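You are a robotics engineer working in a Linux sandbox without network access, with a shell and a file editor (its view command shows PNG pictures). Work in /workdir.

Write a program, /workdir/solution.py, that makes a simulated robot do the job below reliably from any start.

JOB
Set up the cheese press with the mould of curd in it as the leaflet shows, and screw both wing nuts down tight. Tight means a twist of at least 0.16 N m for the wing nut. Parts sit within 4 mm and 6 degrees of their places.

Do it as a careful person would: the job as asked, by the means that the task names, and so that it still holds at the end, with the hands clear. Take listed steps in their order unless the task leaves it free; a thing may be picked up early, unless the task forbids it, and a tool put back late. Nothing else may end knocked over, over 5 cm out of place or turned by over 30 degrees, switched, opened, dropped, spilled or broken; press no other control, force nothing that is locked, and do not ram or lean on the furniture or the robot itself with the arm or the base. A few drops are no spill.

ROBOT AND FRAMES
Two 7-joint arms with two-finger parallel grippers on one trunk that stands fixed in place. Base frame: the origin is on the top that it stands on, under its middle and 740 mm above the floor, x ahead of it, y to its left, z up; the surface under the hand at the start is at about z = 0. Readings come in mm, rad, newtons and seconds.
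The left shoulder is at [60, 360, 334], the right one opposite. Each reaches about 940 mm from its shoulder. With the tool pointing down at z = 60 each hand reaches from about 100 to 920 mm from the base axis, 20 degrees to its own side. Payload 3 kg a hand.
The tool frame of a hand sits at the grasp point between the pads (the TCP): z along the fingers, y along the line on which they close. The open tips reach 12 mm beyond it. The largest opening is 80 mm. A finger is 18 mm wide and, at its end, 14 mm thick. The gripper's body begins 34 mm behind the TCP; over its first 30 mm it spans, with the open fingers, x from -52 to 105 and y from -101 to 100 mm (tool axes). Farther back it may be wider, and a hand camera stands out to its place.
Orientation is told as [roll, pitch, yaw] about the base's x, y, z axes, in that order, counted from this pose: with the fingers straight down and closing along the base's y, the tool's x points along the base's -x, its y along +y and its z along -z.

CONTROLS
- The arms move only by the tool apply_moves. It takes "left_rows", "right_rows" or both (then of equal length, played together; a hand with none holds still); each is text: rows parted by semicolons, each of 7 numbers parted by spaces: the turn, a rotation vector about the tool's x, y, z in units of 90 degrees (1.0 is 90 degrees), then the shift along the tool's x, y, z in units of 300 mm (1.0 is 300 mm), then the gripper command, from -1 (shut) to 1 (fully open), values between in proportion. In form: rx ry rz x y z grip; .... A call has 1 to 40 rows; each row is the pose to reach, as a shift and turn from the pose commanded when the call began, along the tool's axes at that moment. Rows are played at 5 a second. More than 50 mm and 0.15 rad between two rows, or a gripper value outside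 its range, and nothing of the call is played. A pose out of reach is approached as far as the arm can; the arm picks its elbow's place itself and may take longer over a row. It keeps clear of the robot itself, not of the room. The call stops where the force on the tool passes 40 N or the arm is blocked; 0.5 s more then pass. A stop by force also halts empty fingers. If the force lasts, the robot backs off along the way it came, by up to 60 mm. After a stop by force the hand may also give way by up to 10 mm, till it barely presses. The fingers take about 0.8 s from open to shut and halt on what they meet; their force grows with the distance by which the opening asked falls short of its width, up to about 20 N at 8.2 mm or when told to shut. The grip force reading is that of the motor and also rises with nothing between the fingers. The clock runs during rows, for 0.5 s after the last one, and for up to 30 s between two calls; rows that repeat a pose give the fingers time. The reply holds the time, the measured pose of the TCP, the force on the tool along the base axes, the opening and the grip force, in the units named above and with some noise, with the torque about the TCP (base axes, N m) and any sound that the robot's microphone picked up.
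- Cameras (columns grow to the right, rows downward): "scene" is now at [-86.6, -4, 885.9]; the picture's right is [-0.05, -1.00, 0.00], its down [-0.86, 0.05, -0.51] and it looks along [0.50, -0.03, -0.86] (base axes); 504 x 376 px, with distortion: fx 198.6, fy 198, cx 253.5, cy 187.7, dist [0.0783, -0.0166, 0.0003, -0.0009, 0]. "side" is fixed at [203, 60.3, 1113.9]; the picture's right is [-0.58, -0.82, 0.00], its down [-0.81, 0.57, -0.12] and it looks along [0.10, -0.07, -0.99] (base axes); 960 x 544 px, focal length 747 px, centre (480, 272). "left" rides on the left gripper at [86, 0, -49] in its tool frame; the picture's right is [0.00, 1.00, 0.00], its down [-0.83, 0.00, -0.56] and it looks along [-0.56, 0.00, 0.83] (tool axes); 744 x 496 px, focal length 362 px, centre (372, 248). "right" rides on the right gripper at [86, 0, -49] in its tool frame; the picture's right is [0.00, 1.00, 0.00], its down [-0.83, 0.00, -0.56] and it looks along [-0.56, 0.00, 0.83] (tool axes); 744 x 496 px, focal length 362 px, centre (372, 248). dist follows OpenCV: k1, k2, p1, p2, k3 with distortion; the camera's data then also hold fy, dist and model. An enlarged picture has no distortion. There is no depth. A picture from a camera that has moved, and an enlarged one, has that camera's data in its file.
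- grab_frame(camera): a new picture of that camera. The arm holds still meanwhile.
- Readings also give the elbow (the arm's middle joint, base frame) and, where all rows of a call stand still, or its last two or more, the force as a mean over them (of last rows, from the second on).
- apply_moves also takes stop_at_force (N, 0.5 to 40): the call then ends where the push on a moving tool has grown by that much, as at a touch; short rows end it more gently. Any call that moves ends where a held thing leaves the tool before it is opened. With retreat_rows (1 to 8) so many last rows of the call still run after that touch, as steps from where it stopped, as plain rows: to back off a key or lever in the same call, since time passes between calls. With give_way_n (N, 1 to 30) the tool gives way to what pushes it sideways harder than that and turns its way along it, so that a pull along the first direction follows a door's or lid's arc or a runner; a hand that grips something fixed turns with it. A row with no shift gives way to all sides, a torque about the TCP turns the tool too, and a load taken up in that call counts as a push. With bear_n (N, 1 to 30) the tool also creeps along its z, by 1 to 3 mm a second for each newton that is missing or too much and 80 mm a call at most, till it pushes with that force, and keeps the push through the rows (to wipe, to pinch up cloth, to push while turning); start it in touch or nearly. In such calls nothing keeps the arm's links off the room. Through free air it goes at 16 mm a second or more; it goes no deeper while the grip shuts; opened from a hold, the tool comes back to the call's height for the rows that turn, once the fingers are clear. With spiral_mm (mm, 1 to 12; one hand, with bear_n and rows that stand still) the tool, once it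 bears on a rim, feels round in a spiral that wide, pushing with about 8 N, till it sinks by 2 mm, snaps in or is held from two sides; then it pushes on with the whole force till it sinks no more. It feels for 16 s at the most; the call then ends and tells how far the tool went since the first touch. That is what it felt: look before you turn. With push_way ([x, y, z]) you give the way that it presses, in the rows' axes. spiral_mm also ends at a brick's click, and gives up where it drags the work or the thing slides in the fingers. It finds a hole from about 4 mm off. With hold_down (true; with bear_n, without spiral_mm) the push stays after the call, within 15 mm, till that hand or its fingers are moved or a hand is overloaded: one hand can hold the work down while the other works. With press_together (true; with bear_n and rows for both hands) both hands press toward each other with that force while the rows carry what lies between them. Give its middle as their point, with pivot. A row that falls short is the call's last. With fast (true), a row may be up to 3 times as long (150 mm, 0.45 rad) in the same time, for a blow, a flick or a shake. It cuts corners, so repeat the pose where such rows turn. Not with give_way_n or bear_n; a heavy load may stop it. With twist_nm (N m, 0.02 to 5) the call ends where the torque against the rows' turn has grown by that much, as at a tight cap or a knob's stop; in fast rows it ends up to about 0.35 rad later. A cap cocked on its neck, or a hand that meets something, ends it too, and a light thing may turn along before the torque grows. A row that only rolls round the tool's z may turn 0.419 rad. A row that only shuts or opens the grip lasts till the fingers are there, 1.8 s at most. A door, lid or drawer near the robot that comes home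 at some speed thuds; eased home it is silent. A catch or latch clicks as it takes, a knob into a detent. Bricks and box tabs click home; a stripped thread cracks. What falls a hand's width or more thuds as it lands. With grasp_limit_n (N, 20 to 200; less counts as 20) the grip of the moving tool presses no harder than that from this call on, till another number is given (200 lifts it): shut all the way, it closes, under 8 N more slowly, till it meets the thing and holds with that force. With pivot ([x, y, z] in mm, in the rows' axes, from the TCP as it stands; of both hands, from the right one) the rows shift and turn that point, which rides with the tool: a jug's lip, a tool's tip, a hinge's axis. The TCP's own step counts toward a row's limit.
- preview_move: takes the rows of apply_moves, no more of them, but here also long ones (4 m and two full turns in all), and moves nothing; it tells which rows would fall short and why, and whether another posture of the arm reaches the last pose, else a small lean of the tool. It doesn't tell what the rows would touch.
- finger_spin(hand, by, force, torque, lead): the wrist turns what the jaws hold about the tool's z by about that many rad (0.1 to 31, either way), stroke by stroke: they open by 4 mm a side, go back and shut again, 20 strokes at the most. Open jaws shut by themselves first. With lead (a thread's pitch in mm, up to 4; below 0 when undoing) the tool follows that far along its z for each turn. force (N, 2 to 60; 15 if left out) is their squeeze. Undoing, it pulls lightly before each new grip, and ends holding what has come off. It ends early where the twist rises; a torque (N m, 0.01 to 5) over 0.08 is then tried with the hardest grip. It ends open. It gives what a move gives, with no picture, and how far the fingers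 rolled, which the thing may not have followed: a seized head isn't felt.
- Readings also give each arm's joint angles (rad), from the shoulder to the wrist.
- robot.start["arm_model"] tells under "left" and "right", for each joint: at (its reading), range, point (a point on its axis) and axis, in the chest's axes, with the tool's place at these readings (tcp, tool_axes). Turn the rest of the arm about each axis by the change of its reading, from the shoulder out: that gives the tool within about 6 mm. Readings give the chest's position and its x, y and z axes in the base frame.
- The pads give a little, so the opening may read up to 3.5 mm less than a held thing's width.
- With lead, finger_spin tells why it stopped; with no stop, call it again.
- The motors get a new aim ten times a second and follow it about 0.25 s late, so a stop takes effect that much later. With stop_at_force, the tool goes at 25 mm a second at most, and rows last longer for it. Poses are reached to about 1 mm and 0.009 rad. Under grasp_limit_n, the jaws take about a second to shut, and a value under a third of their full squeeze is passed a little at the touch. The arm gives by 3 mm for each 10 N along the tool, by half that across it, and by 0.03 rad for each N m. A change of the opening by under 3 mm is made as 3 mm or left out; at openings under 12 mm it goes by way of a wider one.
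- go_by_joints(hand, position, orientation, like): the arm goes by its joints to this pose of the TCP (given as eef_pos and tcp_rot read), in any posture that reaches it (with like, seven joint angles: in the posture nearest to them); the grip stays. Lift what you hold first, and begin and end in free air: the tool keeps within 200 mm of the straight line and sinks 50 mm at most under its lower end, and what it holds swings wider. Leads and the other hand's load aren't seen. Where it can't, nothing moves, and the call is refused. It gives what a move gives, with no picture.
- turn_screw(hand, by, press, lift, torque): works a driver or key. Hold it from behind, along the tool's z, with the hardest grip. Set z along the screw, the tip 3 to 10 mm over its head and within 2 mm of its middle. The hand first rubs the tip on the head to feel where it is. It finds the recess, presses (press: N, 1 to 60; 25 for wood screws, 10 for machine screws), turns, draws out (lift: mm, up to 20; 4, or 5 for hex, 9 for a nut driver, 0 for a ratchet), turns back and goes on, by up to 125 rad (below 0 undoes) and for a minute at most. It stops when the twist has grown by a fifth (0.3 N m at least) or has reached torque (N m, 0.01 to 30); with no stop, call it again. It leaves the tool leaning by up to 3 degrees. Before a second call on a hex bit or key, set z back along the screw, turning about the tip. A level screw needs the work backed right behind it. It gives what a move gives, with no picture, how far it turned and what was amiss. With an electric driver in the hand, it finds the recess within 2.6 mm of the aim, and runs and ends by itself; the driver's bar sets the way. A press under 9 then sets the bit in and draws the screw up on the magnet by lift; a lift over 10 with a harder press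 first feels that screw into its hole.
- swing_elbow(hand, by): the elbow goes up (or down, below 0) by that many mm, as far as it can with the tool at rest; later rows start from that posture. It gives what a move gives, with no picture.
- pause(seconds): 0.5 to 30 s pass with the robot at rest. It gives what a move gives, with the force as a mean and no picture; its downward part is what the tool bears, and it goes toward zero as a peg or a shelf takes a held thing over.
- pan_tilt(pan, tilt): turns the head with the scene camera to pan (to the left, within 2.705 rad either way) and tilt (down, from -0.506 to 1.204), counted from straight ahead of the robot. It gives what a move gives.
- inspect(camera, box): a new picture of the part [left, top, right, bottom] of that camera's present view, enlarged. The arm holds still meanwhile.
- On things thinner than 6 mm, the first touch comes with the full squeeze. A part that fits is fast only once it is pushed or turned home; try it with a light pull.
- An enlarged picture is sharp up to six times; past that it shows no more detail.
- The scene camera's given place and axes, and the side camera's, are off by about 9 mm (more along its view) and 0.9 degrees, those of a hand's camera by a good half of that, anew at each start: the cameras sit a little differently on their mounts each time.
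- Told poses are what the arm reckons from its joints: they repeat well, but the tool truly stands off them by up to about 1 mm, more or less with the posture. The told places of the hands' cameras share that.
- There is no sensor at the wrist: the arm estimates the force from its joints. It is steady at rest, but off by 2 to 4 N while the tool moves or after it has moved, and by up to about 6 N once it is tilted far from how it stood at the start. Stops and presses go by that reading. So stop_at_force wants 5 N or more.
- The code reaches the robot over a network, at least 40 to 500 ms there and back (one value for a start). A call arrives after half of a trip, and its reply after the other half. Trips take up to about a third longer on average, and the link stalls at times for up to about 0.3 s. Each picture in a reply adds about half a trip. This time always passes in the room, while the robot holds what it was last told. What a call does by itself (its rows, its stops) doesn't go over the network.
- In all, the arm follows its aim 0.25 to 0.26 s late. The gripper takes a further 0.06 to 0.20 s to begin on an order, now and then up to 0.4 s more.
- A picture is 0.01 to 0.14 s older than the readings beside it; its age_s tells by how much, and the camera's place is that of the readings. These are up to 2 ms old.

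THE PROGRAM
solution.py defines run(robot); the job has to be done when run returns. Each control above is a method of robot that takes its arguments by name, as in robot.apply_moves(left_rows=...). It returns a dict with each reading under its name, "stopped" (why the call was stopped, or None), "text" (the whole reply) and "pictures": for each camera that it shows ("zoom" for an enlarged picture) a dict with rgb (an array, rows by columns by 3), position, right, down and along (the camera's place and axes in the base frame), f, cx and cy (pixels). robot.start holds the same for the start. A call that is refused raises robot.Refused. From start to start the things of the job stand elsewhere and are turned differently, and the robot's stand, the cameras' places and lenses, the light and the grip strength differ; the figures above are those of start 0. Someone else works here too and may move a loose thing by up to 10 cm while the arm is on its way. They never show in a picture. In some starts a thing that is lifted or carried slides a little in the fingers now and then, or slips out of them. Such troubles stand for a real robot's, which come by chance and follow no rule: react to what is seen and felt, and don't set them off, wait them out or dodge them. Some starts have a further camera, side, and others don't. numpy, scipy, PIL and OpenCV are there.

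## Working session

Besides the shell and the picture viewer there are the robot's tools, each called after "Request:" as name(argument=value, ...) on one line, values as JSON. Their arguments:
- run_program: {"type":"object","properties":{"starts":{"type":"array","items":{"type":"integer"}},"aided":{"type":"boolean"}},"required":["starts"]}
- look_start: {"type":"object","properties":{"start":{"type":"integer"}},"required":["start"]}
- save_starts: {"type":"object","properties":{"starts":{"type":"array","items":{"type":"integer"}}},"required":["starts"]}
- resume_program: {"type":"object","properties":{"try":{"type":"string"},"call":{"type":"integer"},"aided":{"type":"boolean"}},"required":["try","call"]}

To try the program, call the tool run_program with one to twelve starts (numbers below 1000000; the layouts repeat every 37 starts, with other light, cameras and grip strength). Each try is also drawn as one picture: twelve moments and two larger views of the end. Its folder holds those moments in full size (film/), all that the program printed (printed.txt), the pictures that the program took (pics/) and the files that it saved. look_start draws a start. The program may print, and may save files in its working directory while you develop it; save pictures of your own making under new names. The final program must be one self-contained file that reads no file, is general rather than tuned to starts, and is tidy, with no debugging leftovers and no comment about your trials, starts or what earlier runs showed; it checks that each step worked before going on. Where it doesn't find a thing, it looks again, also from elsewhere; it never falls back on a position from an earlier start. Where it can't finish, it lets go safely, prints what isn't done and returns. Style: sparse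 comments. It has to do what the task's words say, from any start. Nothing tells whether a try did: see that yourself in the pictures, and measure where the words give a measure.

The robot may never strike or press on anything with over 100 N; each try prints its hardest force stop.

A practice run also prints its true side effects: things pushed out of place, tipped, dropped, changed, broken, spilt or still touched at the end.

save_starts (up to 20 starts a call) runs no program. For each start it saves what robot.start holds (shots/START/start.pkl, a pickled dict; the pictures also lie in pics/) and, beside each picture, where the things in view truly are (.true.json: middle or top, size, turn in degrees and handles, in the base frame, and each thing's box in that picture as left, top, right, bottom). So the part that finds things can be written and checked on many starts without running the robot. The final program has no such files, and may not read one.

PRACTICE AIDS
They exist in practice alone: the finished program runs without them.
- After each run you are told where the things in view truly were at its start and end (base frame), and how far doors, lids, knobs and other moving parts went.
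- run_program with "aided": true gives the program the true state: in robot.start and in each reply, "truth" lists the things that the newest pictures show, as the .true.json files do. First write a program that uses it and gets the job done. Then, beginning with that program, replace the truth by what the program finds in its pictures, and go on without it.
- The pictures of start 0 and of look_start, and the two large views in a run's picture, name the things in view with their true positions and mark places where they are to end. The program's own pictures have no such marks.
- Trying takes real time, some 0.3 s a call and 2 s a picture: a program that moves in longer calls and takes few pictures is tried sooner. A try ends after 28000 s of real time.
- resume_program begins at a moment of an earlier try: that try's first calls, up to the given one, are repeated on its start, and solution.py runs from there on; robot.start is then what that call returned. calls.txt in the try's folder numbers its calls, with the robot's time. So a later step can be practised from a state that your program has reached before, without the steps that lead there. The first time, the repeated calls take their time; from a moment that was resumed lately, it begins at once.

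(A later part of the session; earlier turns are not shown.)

View /workdir/v/m.png

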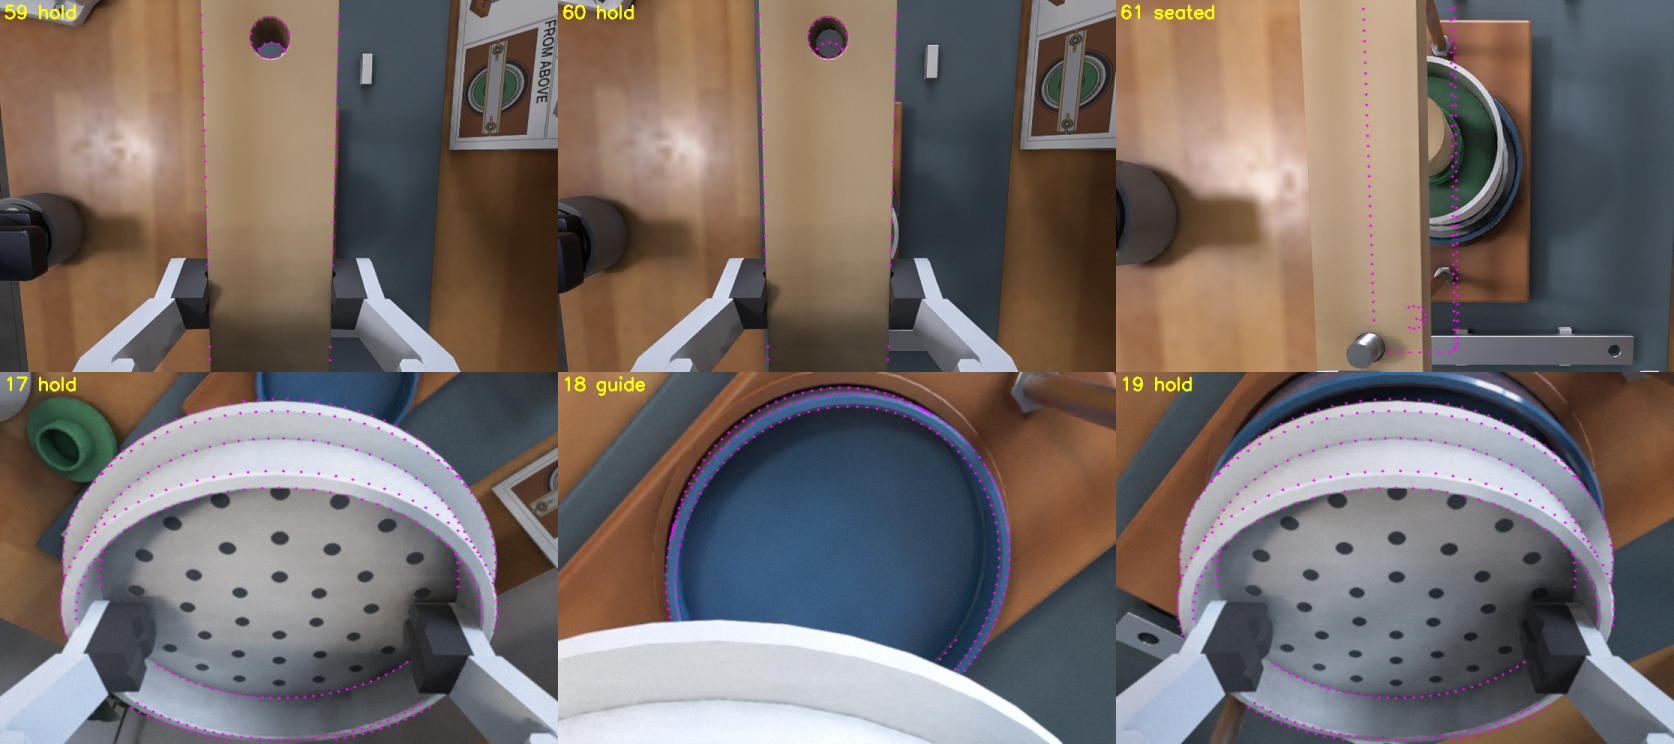

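```bash
cd /workdir && wc -l src/* && cat src/a_kin.py src/b_shapes.py
```

```text
   212 src/a_kin.py
   226 src/b_shapes.py
   155 src/c_parts.py
   423 src/d_vision.py
   399 src/e_arm.py
   147 src/f_room.py
   226 src/g_plan.py
   522 src/h_job.py
  2310 total
"""Sets up the cheese press as the leaflet shows and tightens both wing nuts.

Lengths are in mm, poses are 4x4 matrices in the base frame.
"""
import itertools
from contextlib import suppress

import cv2
import numpy as np
from scipy import ndimage
from scipy.linalg import block_diag
from scipy.optimize import least_squares
from scipy.sparse.csgraph import dijkstra
from scipy.spatial.distance import cdist
from scipy.spatial.transform import Rotation

PI = np.pi
EX, EY, EZ = np.eye(3)
DOWN = np.diag([-1.0, 1.0, -1.0])


class Failed(Exception):
    pass


# ---------------------------------------------------------------- geometry

def unit(v):
    v = np.asarray(v, float)
    return v / np.maximum(np.linalg.norm(v, axis=-1, keepdims=True), 1e-12)


def norm(v):
    return np.linalg.norm(v, axis=-1)


def turn(vector):
    return Rotation.from_rotvec(np.asarray(vector, float)).as_matrix()


def rotvec(R):
    return Rotation.from_matrix(R).as_rotvec()


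def pose(p=(0, 0, 0), R=np.eye(3)):
    T = np.eye(4)
    T[:3, :3], T[:3, 3] = R, p
    return T


def spin(axis, angle):
    return pose(R=turn(np.asarray(axis) * angle))


def inv(T):
    return pose(-T[:3, :3].T @ T[:3, 3], T[:3, :3].T)


def moved(T, by):
    return pose(T[:3, 3] + by, T[:3, :3])


def apply(T, points):
    return np.asarray(points, float) @ T[:3, :3].T + T[:3, 3]


def spread(poses, points):
    """Points carried by each of a stack of poses."""
    return points @ poses[..., :3, :3].swapaxes(-1, -2) + poses[..., None, :3, 3]


def axes(z, y):
    z = unit(z)
    x = unit(np.cross(y, z))
    return np.column_stack([x, np.cross(z, x), z])


def level_axes(T):
    """A pose's axes, turned about its z until its y lies level."""
    return axes(T[:3, 2], np.cross(T[:3, 2], EZ) + 1e-6 * T[:3, 1])


def swing(a, b):
    """The least rotation that takes one direction to another."""
    axis = np.cross(a, b)
    return turn(unit(axis) * np.arctan2(norm(axis), a @ b))


def heading(angle):
    angle = np.asarray(angle, float)
    return np.stack([np.cos(angle), np.sin(angle), 0 * angle], -1)


def wrap(angle, period=2 * PI):
    return (angle + period / 2) % period - period / 2


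def between(A, B, t):
    w = rotvec(A[:3, :3].T @ B[:3, :3])
    return pose(A[:3, 3] + t * (B[:3, 3] - A[:3, 3]), A[:3, :3] @ turn(w * t))


def hops(stops, count):
    return [a + (b - a) * k / count for a, b in zip(stops, stops[1:]) for k in range(count)]


def gap(A, B):
    return norm(A[:3, 3] - B[:3, 3]), norm(rotvec(A[:3, :3].T @ B[:3, :3]))


# -------------------------------------------------------------- kinematics

LINK_A = [0, 0, 0, 82.5, -82.5, 0, 88]
LINK_D = [0, 0, 316, 0, 384, 0, 0]
LINK_TWIST = [0, -1, 1, 1, -1, 1, 1]
FLANGE = pose((0, 0, 207), np.diag([-1.0, -1.0, 1.0]))
JOINT_SIGN = {"left": np.array([-1, 1, -1, -1, -1, -1, -1.0]),
              "right": np.array([1, 1, 1, -1, 1, -1, 1.0])}
JOINT_ZERO = np.array([0, 0, 0, 0, 0, PI, 0])


def link_step(i, q):
    c, s = np.cos(q), np.sin(q)
    sa = LINK_TWIST[i]
    ca = 1 - abs(sa)
    T = np.zeros(np.shape(q) + (4, 4))
    T[..., 0, 0], T[..., 0, 1], T[..., 0, 3] = c, -s, LINK_A[i]
    T[..., 1, 0], T[..., 1, 1], T[..., 1, 2], T[..., 1, 3] = s * ca, c * ca, -sa, -sa * LINK_D[i]
    T[..., 2, 0], T[..., 2, 1], T[..., 2, 2], T[..., 2, 3] = s * sa, c * sa, ca, ca * LINK_D[i]
    T[..., 3, 3] = 1
    return T


class Chain:
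    """Kinematics of one arm."""

    def __init__(self, side, start):
        model = start["arm_model"][side]
        self.sign = JOINT_SIGN[side]
        self.shoulder = np.add(model["point"][0], start["chest position"])
        ends = self.from_reading(np.array(model["range"]).T)
        self.low, self.high = ends.min(0), ends.max(0)

    def from_reading(self, reading):
        return self.sign * np.asarray(reading, float) + JOINT_ZERO

    def to_reading(self, q):
        return (q - JOINT_ZERO) * self.sign

    def frames(self, q):
        """The seven link frames and the tool frame."""
        T, out = pose(self.shoulder), []
        for i in range(7):
            T = T @ link_step(i, q[..., i])
            out.append(T)
        return out + [T @ FLANGE]

    def tool(self, q):
        return self.frames(q)[-1]

    def slack(self, q):
        return np.minimum(q - self.low, self.high - q).min(-1)

    def postures(self, tools, step=0.12, slack=0.08):
        """All postures for a stack of tool poses, and the index of the pose of each."""
        tools = np.reshape(tools, (-1, 4, 4))
        last = np.arange(self.low[6] + slack, self.high[6] - slack, step)
        T6 = (tools @ inv(FLANGE))[:, None] @ np.linalg.inv(link_step(6, last))
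        v = np.einsum("...ji,...j->...i", T6[..., :3, :3], self.shoulder - T6[..., :3, 3])
        a, upper, fore = LINK_A[3], LINK_D[2], LINK_D[4]
        k = complex(upper * fore - a * a, a * (upper + fore))
        c = ((v ** 2).sum(-1) - upper ** 2 - fore ** 2 - 2 * a * a) / (2 * abs(k))
        q4 = -np.angle(k) - np.arccos(np.clip(c, -1, 1))
        vx = a - upper * np.sin(q4) - a * np.cos(q4)
        vy = a * np.sin(q4) - upper * np.cos(q4) - fore
        i, j = np.nonzero((abs(c) < 1) & (abs(v[..., 2]) < vx) & (q4 > self.low[3] + slack))
        v, q4, vx, vy, T6 = v[i, j], q4[i, j], vx[i, j], vy[i, j], T6[i, j]
        first = np.arcsin(v[:, 2] / vx)
        found = []
        for q5 in (first, wrap(PI - first)):
            q6 = np.arctan2(vy, vx * np.cos(q5)) - np.arctan2(v[:, 1], v[:, 0])
            q6 = wrap(q6 - 1.9) + 1.9
            lower = (link_step(3, q4) @ link_step(4, q5) @ link_step(5, q6))[:, :3, :3]
            R = T6[:, :3, :3] @ lower.transpose(0, 2, 1)
            for s in (1, -1):
                found.append(np.column_stack([
                    np.arctan2(s * R[:, 1, 2], s * R[:, 0, 2]), s * np.arccos(np.clip(R[:, 2, 2], -1, 1)),
                    np.arctan2(s * R[:, 2, 1], -s * R[:, 2, 0]), q4, q5, q6, last[j]]))
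        q, index = np.concatenate(found), np.tile(i, 4)
        ok = self.slack(q) >= slack
        return q[ok], index[ok]

    def jacobian(self, q):
        frames = self.frames(q)
        z = np.stack([T[..., :3, 2] for T in frames[:7]], -2)
        arm = frames[7][..., None, :3, 3] - np.stack([T[..., :3, 3] for T in frames[:7]], -2)
        return np.concatenate([np.cross(z, arm) / 1000, z], -1).swapaxes(-1, -2), frames[7]

    def follow(self, q, tools, shares=(1 / 3, 1 / 2, 1, 1)):
        """The postures that the least joint motion from q gives at the tool poses, and by how much they miss."""
        for share in (*shares, None):
            J, T = self.jacobian(q)
            swing = np.cross(T[..., :3, :3], tools[..., :3, :3], axis=-2).sum(-1) / 2
            error = np.concatenate([(tools[..., :3, 3] - T[..., :3, 3]) / 1000, swing], -1)
            if share is None:
                return q, norm(error) * 1000
            Jt = J.swapaxes(-1, -2)
            q = q + share * (Jt @ np.linalg.solve(J @ Jt + 1e-5 * np.eye(6), error[..., None]))[..., 0]

    def self_motion(self, q):
        """The direction in which the joints can move with the tool at rest."""
        return np.linalg.svd(self.jacobian(q)[0])[2][..., -1, :]


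# ------------------------------------------------------------------ shapes

class Solid:
    """A convex outline drawn out from z0 to z1, with round holes (x, y, radius) through it."""

    def __init__(self, z0, z1, holes=(), frame=None):
        self.z0, self.z1, self.holes, self.frame = z0, z1, holes, frame
        self.back = None if frame is None else inv(frame)

    def local(self, points):
        return points if self.frame is None else apply(self.back, points)

    def distance(self, points):
        P = self.local(points)
        a = self.flat_distance(P[..., :2])
        for x, y, r in self.holes:
            a = np.maximum(a, r - np.hypot(P[..., 0] - x, P[..., 1] - y))
        b = np.maximum(self.z0 - P[..., 2], P[..., 2] - self.z1)
        return np.minimum(np.maximum(a, b), 0) + np.hypot(np.maximum(a, 0), np.maximum(b, 0))

    def pierced(self, points, eye):
        """How far each line of sight from a point to the eye runs inside the solid."""
        P = self.local(points)
        D = self.local(eye) - P
        length = norm(D)
        D = D / length[:, None] + 1e-9
        a, b = (self.z0 - P[:, 2]) / D[:, 2], (self.z1 - P[:, 2]) / D[:, 2]
        near, far = self.flat_span(P[:, :2], D[:, :2])
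        near = np.maximum(np.maximum(near, np.minimum(a, b)), 0)
        far = np.minimum(np.minimum(far, np.maximum(a, b)), length)
        inside = np.maximum(far - near, 0)
        for x, y, r in self.holes:
            a, b = circle_span(P[:, :2] - (x, y), D[:, :2], r)
            inside -= np.maximum(np.minimum(far, b) - np.maximum(near, a), 0)
        return inside

    def edges(self, eye, spacing):
        """Points and tangents of all edges and outlines, as seen from the eye."""
        found = self.own_edges(self.local(eye), spacing)
        for x, y, r in self.holes:
            found += [circle_edge(x, y, z, r, spacing) for z in (self.z0, self.z1)]
        P, D = (np.concatenate(a) for a in zip(*found))
        return (P, D) if self.frame is None else (apply(self.frame, P), D @ self.frame[:3, :3].T)

    def corners(self):
        P = np.array([(x, y, z) for x, y in self.outline for z in (self.z0, self.z1)])
        return P if self.frame is None else apply(self.frame, P)


def circle_span(P, D, radius):
    a, b = (D ** 2).sum(1), (P * D).sum(1)
    root = np.sqrt(np.maximum(b * b - a * ((P ** 2).sum(1) - radius ** 2), 0))
    return (-b - root) / a, (-b + root) / a


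def circle_edge(x, y, z, radius, spacing):
    angle = np.linspace(0, 2 * PI, max(int(2 * PI * radius / spacing), 14), endpoint=False)
    return heading(angle) * radius + (x, y, z), heading(angle + PI / 2)


def line_edge(a, b, spacing):
    a, b = np.asarray(a, float), np.asarray(b, float)
    n = max(int(norm(b - a) / spacing), 1)
    return a + np.outer((np.arange(n) + 0.5) / n, b - a), np.tile(unit(b - a), (n, 1))


class Cylinder(Solid):
    def __init__(self, radius, z0, z1, bore=0, at=(0, 0)):
        super().__init__(z0, z1, [(*at, bore)] if bore else [])
        self.radius, self.at = radius, np.array(at, float)
        self.outline = heading(np.arange(16) * PI / 8)[:, :2] * radius + at

    def flat_distance(self, P):
        return norm(P - self.at) - self.radius

    def flat_span(self, P, D):
        return circle_span(P - self.at, D, self.radius - 0.02)

    def own_edges(self, eye, spacing):
        found = [circle_edge(*self.at, z, self.radius, spacing) for z in (self.z0, self.z1)]
        v = eye[:2] - self.at
        if norm(v) > self.radius and self.z1 - self.z0 > 2:
            for side in (1, -1):
                p = self.at + self.radius * heading(
                    np.arctan2(v[1], v[0]) + side * np.arccos(self.radius / norm(v)))[:2]
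                found.append(line_edge((*p, self.z0), (*p, self.z1), spacing))
        return found


class Prism(Solid):
    def __init__(self, outline, z0, z1, holes=(), frame=None):
        super().__init__(z0, z1, holes, frame)
        self.outline = np.array(outline, float)
        side = unit(np.roll(self.outline, -1, 0) - self.outline)
        self.normals = np.column_stack([side[:, 1], -side[:, 0]])
        self.offsets = (self.normals * self.outline).sum(1)

    def flat_distance(self, P):
        return (P @ self.normals.T - self.offsets).max(-1)

    def flat_span(self, P, D):
        rate = D @ self.normals.T
        t = (self.offsets - 0.01 - P @ self.normals.T) / rate
        return np.where(rate < 0, t, -np.inf).max(1), np.where(rate > 0, t, np.inf).min(1)

    def own_edges(self, eye, spacing):
        found = []
        for a, b in zip(self.outline, np.roll(self.outline, -1, 0)):
            found += [line_edge((*a, z), (*b, z), spacing) for z in (self.z0, self.z1)]
            found.append(line_edge((*a, self.z0), (*a, self.z1), spacing))
        return found


class Coil(Cylinder):
    """A coil spring: a tube to the touch, a wound wire to the eye."""

    def __init__(self, radius, wire, turns):
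        """turns gives the wire's height after so many turns from its middle."""
        counts, heights = np.array(turns).T
        super().__init__(radius + wire, 0, heights[0] + heights[-1], radius - wire)
        t = np.arange(counts[0], counts[-1], 1 / 36)
        self.wire = wire
        self.line = heading(2 * PI * t) * radius + np.outer(np.interp(t, counts, heights), EZ)
        self.core = Balls(self.line, np.full(len(t), 0.85 * wire))

    def pierced(self, points, eye):
        return self.core.hides(points, eye) * 1.0

    def edges(self, eye, spacing):
        skip = max(int(spacing / norm(self.line[1] - self.line[0])), 1)
        P, D = self.line[::skip], unit(np.gradient(self.line, axis=0))[::skip]
        side = unit(np.cross(D, P - eye)) * self.wire
        return np.vstack([P + side, P - side]), np.vstack([D, D])


def box(x0, x1, y0, y1, z0, z1, holes=()):
    return Prism([(x0, y0), (x1, y0), (x1, y1), (x0, y1)], z0, z1, holes)


class Model:
    """A rigid body made of solids."""

    def __init__(self, solids):
        self.solids = solids
        self.corners = np.concatenate([s.corners() for s in solids])
        self.low, self.high = self.corners.min(0), self.corners.max(0)
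        self.middle = (self.low + self.high) / 2
        self.reach = norm(self.corners - self.middle).max()
        self.height = self.low[2] + self.high[2]

    def distance(self, points):
        return np.min([s.distance(points) for s in self.solids], 0)

    def hides(self, points, eye):
        return sum(s.pierced(points, eye) for s in self.solids) > 0.25

    def edges(self, eye, spacing):
        P, D = (np.concatenate(a) for a in zip(*[s.edges(eye, spacing) for s in self.solids]))
        seen = ~self.hides(P, eye)
        return P[seen], D[seen]


class Thing:
    """A model at a pose. It can serve as a solid of a larger model."""

    def __init__(self, model, T=np.eye(4)):
        self.model, self.T, self.back = model, T, inv(T)
        self.middle = apply(T, model.middle)
        self.low, self.high = self.corners().min(0), self.corners().max(0)

    def corners(self):
        return apply(self.T, self.model.corners)

    def distance(self, points):
        return self.model.distance(apply(self.back, points))

    def pierced(self, points, eye):
        sight, off = points.mean(0) - eye, self.middle - eye
        nearest = unit(sight) * np.clip(off @ unit(sight), 0, norm(sight))
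        if norm(off - nearest) > self.model.reach + norm(points - points.mean(0)).max():
            return np.zeros(len(points))
        return self.model.hides(apply(self.back, points), apply(self.back, eye)) * 1.0

    def hides(self, points, eye):
        return self.pierced(points, eye) > 0

    def edges(self, eye, spacing):
        P, D = self.model.edges(apply(self.back, eye), spacing)
        return apply(self.T, P), D @ self.T[:3, :3].T

    def carried(self, T):
        return Thing(self.model, T @ self.T)


class Balls:
    """A body made of spheres."""

    def __init__(self, centres, radii):
        self.centres, self.radii = centres, radii
        self.low, self.high = (centres - radii[:, None]).min(0), (centres + radii[:, None]).max(0)

    def distance(self, points):
        return (cdist(points, self.centres) - self.radii).min(1)

    def hides(self, points, eye):
        way, off = unit(eye - points), self.centres - eye
        ahead = -way @ off.T
        return ((ahead > 0) & (ahead < norm(points - eye)[:, None])
                & ((off ** 2).sum(1) - ahead ** 2 < self.radii ** 2)).any(1)


def clearance(obstacles, centres, radii, enough=40):
    """The least gap between any obstacle and each set of spheres."""
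    points = centres.reshape(-1, 3)
    radii = np.broadcast_to(radii, centres.shape[:-1]).ravel()
    gaps = np.full(len(points), float(enough))
    low, high = (points - (radii + enough)[:, None]).T, (points + (radii + enough)[:, None]).T
    for thing in obstacles:
        near = np.arange(len(points))
        for k in (2, 1, 0):
            near = near[(low[k, near] < thing.high[k]) & (high[k, near] > thing.low[k])]
        if len(near):
            gaps[near] = np.minimum(gaps[near], thing.distance(points[near]) - radii[near])
    return gaps.reshape(centres.shape[:-1]).min(-1)
```

```bash
cd /workdir && cat src/c_parts.py
```

```text
# ------------------------------------------------------------------- parts

UPRIGHT, ON_SIDE = np.eye(3), turn(EX * PI / 2)


class Grasp:
    """A tool pose on a part, the opening at which the pads meet it, and the opening to come and go with.

    Where room is short the hand comes shifted or askew, and the closing fingers draw the part into place.
    """

    def __init__(self, T, width, ajar, cost, final, entry=None, wide=None):
        self.T, self.width, self.ajar, self.cost, self.final = T, width, ajar, cost, final
        self.inside = ajar < width
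        self.entry, self.wide = T if entry is None else entry, min(wide or ajar, 80)


def shifted(holds, shift):
    return [Grasp(g.T, g.width, g.ajar, g.cost + 1.5, g.final, g.T @ pose(EY * side), g.ajar + 2 * shift)
            for g in holds for side in (shift, -shift)]


def askew(holds, height):
    """Grasps that swing a lying roll round a point on its axis."""
    pivot = pose(EZ * height)
    return [Grasp(g.T, g.width, g.ajar, g.cost + 1.5, g.final, pivot @ spin(EX, angle) @ inv(pivot) @ g.T, g.ajar + 7)
            for g in holds for angle in (0.4, -0.4)]


def grasps(at, width, ajar, pitches=(0,), backs=(0,), cost=0.0, frame=np.eye(4), final=True):
    """Grasps that close along y with the pads' middle at a point, pitched (degrees) and drawn back (mm).

    A final grasp is one with which the part may be put into the press.
    """
    return [Grasp(frame @ pose(at, turn(EY * np.radians(pitch)) @ DOWN) @ pose((0, 0, -3 - back)), width, ajar,
                  cost + min(max(pitch / 50, -pitch / 35), 1.2) + back / 15, final and -52 < pitch < 72)
            for pitch in pitches for back in backs]


def end_grasps(length, ajar, backs):
    """Grasps that close along the axis of a part that lies on its side."""
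    frame = pose((0, 0, length / 2)) @ spin(EX, PI / 2)
    return grasps((0, 0, 0), length, ajar, (0, 7.5), backs, 1, frame, False)


class Part(Model):
    """A kind of loose part: its shape and colour, how it may lie, and how it may be held."""

    def __init__(self, name, colour, solids, holds=(), turns=24, flips=False, rests=(UPRIGHT,), raised=0, tilt=0.1,
                 stays_level=False, play=1.6):
        super().__init__(solids)
        self.name, self.colour, self.rests, self.raised, self.tilt = name, colour, rests, raised, tilt
        self.holds, self.stays_level = sorted(holds, key=lambda grasp: grasp.cost), stays_level
        self.round, self.play = turns > 2, play
        self.turns = np.array([spin(EZ, 2 * PI * k / turns) for k in range(turns)])
        self.flip = pose((0, 0, self.height), turn(EX * PI)) if flips else None
        self.alike = np.vstack([self.turns, self.flip @ self.turns]) if flips else self.turns
        half = (self.high - self.low) / 2
        count = 1 if half[0] < 3 * half[1] else 7
        centres = self.middle + np.outer(np.linspace(-1, 1, count), EX) * (half[0] - half[0] / count)
        self.cover = np.column_stack([centres, np.full(count, cdist(self.corners, centres).min(1).max())])
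        points = np.random.default_rng(0).uniform(self.low, self.high, (2000, 3))
        self.body = points[self.distance(points) < 0][:90]
        self.level = self.body[:, 2].mean() + raised

    def apart(self, A, B):
        """How far any point of the part has to go from one pose to another that looks the same."""
        if self.round:
            ends = np.outer((self.middle[2] - self.reach, self.middle[2] + self.reach), EZ)
        else:
            ends = self.corners
        return norm(spread(A @ self.alike, ends) - apply(B, ends)).max(1).min()

    def nearest_alike(self, T, near, spins=False):
        """Of the poses at which the part looks as it does at T, the one nearest to another pose."""
        if not (self.round or spins):
            return min(T @ self.alike, key=lambda option: gap(option, near)[1])
        if self.flip is not None and T[:3, 2] @ near[:3, 2] < 0:
            T = T @ self.flip
        return pose(T[:3, 3], swing(near[:3, 2], T[:3, 2]) @ near[:3, :3])


SWEEP, FREE_RUN, PITCH = 4.3, 24, 1.5
ROD_AT, ROD_TOP, ROD_RADIUS, BASE_TOP, MAT_TOP = 95, 245, 5, 30.5, 12
LEANS = (0, 15, -15, 30, -25, 42, 51, 58)
STEEP = (-40, -50, -60, 66, 78, 90)


def bar(half_width, z0, z1, bore):
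    return [box(-113, 113, -half_width, half_width, z0, z1, [(x, 0, bore) for x in (-ROD_AT, ROD_AT)])]


MAT = Part("mat", "mat", [box(-154.5, 154.5, -419.6, 419.6, 1.4, 10.6)], turns=2, tilt=1e-4)
FRAME = Part("frame", "red wood", [box(-120, 120, -75, 75, 1, 28.7), Cylinder(71.5, 28.7, 35.3, 67)]
             + [Cylinder(4.9, 28.7, ROD_TOP - 0.8, at=(x, 0)) for x in (-ROD_AT, ROD_AT)], turns=2, tilt=0.02)
THREAD = Model([Cylinder(4, -0.01, 0), Cylinder(5, -29.6, -2.3)])
DISH = Part("whey dish", "blue", [Cylinder(65.9, 0.8, 23.2, 62.1), Cylinder(62.2, 0.8, 5.7)],
            [g for y in (-64, 64) for g in grasps((0, y, 18.5), 4, 20, LEANS, (0, 4))], stays_level=True)
DRAIN = Part("drain plate", "white", [Cylinder(60.5, 0.5, 7.7), Cylinder(54.5, 7.7, 21.5, 50.9)],
             grasps((0, 0, 19), 73.6, 58) + grasps((0, 0, 20), 73.6, 58, LEANS[1:6], (3,), 0.5), stays_level=True)
MOULD = Part("mould", "curd or white", [Cylinder(50.1, 0.4, 84.6, 46.7), Cylinder(46.8, 0.4, 63)],
             grasps((0, 0, 77), 65.8, 48) + grasps((0, 0, 78), 65.8, 48, LEANS[1:6], (1,), 0.5), stays_level=True)
FOLLOWER = Part("follower", "green", [Cylinder(46, 0.6, 9.7), Cylinder(24.4, 9.7, 27.4, 20.8)],
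                grasps((0, 0, 21), 48.4, 57, LEANS + (62,), (0, 4, 8)))
PUSHER = Part("pusher", "pale wood", [Cylinder(20, 0.9, 54.1)],
              grasps((0, 0, 42), 39.8, 56, LEANS + STEEP, (0, 7)) + end_grasps(55, 70, (0,)),
              flips=True, rests=(UPRIGHT, ON_SIDE))


def bar_holds(z, width, backs):
    """Grasps toward one end of a bar, so that the camera sees the hole there; and some in its middle."""
    spots = [(-14, 28, 0), (-10, 40, 0.2), (-19, 16, 0.4), (-26, 4, 0.8), (-30, -10, 1), (-34, 28, 0.6), (-42, 14, 1.2),
             (-48, 0, 1.8), (-52, 28, 1.8)]
    holds = [g for x, pitch, cost in spots for g in grasps((x, 0, z), width, width + 14, (pitch,), backs, cost)]
    holds += grasps((0, 0, z), width, width + 14, LEANS[:4], backs, final=False)
    return holds + shifted(holds, 13)


def spring_holds():
    """By one end, round the middle, or end to end."""
    middle = grasps((0, 0, 16), 19, 34, (-70, -58, -45, 70, 80, 90), (6,), 0.3, final=False)
    middle += grasps((0, 0, 16), 19, 34, (-45, -39), (10,), 0.8, final=False)
    return grasps((0, 0, 25), 19, 34, LEANS + STEEP, (0, 6)) + end_grasps(32, 46, (2, 5, 8)) + middle + askew(middle, 16)


def nut_holds():
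    """By the wings' tips, by one wing, or by the two faces of the hub."""
    tips = grasps((0, 0, 15.5), 49.5, 64, range(-170, 181, 10), (2, 6, 9), frame=spin(EZ, PI / 2), final=False)
    wing = [g for x in (-17, 17) for g in grasps((x, 0, 19), 4.3, 20, LEANS, (4,), 0.7, final=False)]
    faces = [g for side in (PI / 2, -PI / 2) for g in grasps(
        (0, 0, 0), 12, 26, range(-40, 41, 10), (3, 8, 13.5), 1, pose((0, 0, 6)) @ spin(EX, side), False)]
    return grasps((0, 0, 17), 49.5, 64, frame=spin(EZ, PI / 2)) + tips + wing + faces + shifted(faces, 12)


WOODEN_BAR = Part("wooden bar", "pale wood", bar(20, 0.3, 17.7, 5.7), bar_holds(13, 40, (0,)),
                  turns=2, flips=True, raised=7, tilt=0.05)
METAL_BAR = Part("metal bar", "steel", bar(14.1, 0.4, 7.6, 5.9), bar_holds(4, 28, (2, 8)),
                 turns=2, flips=True, raised=7, tilt=0.05)
WASHER = Part("washer", "black", [Cylinder(11.9, 0.5, 6.5, 5.5)], grasps((0, 0, 3.5), 24, 38, LEANS, (3, 7.5)),
              flips=True, raised=6, tilt=0.05, play=1.0)
SPRING = Part("spring", "red", [Coil(8.05, 1.47, [(-3.25, 1.45), (-2.25, 4.6), (2.25, 27.4), (3.25, 30.55)])],
              spring_holds(), flips=True, rests=(UPRIGHT, ON_SIDE))
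WING = [(9, 2.7), (13.5, 2.7), (24.8, 11.8), (24.8, 21.6), (18.6, 23.8), (9, 12)]
NUT = Part("wing nut", "brass", [Cylinder(9.5, 0.5, 11.5, 5.3)]
           + [Prism(WING, -2.15, 2.15, frame=spin(EZ, angle) @ spin(EX, PI / 2)) for angle in (0, PI)],
           nut_holds(),
           turns=2, rests=(UPRIGHT, turn(EX * PI), turn(EX * 2.4), *[turn(EY * a) @ ON_SIDE for a in (0, 0.37, -0.37)]))

# The leaflet's order: each part, its place along the frame, and how far above its foot the next one sits.
STEPS = [(DISH, 0, 5.5), (DRAIN, 0, 8), (MOULD, 0, 55), (FOLLOWER, 0, 10), (PUSHER, 0, 55), (WOODEN_BAR, 0, 18),
         (WASHER, ROD_AT, 7), (WASHER, -ROD_AT, 7), (SPRING, ROD_AT, 32), (SPRING, -ROD_AT, 32), (METAL_BAR, 0, 8),
         (WASHER, ROD_AT, 7), (WASHER, -ROD_AT, 7), (NUT, ROD_AT, 0), (NUT, -ROD_AT, 0)]
TIGHTENING = (14, 13, 14)
```

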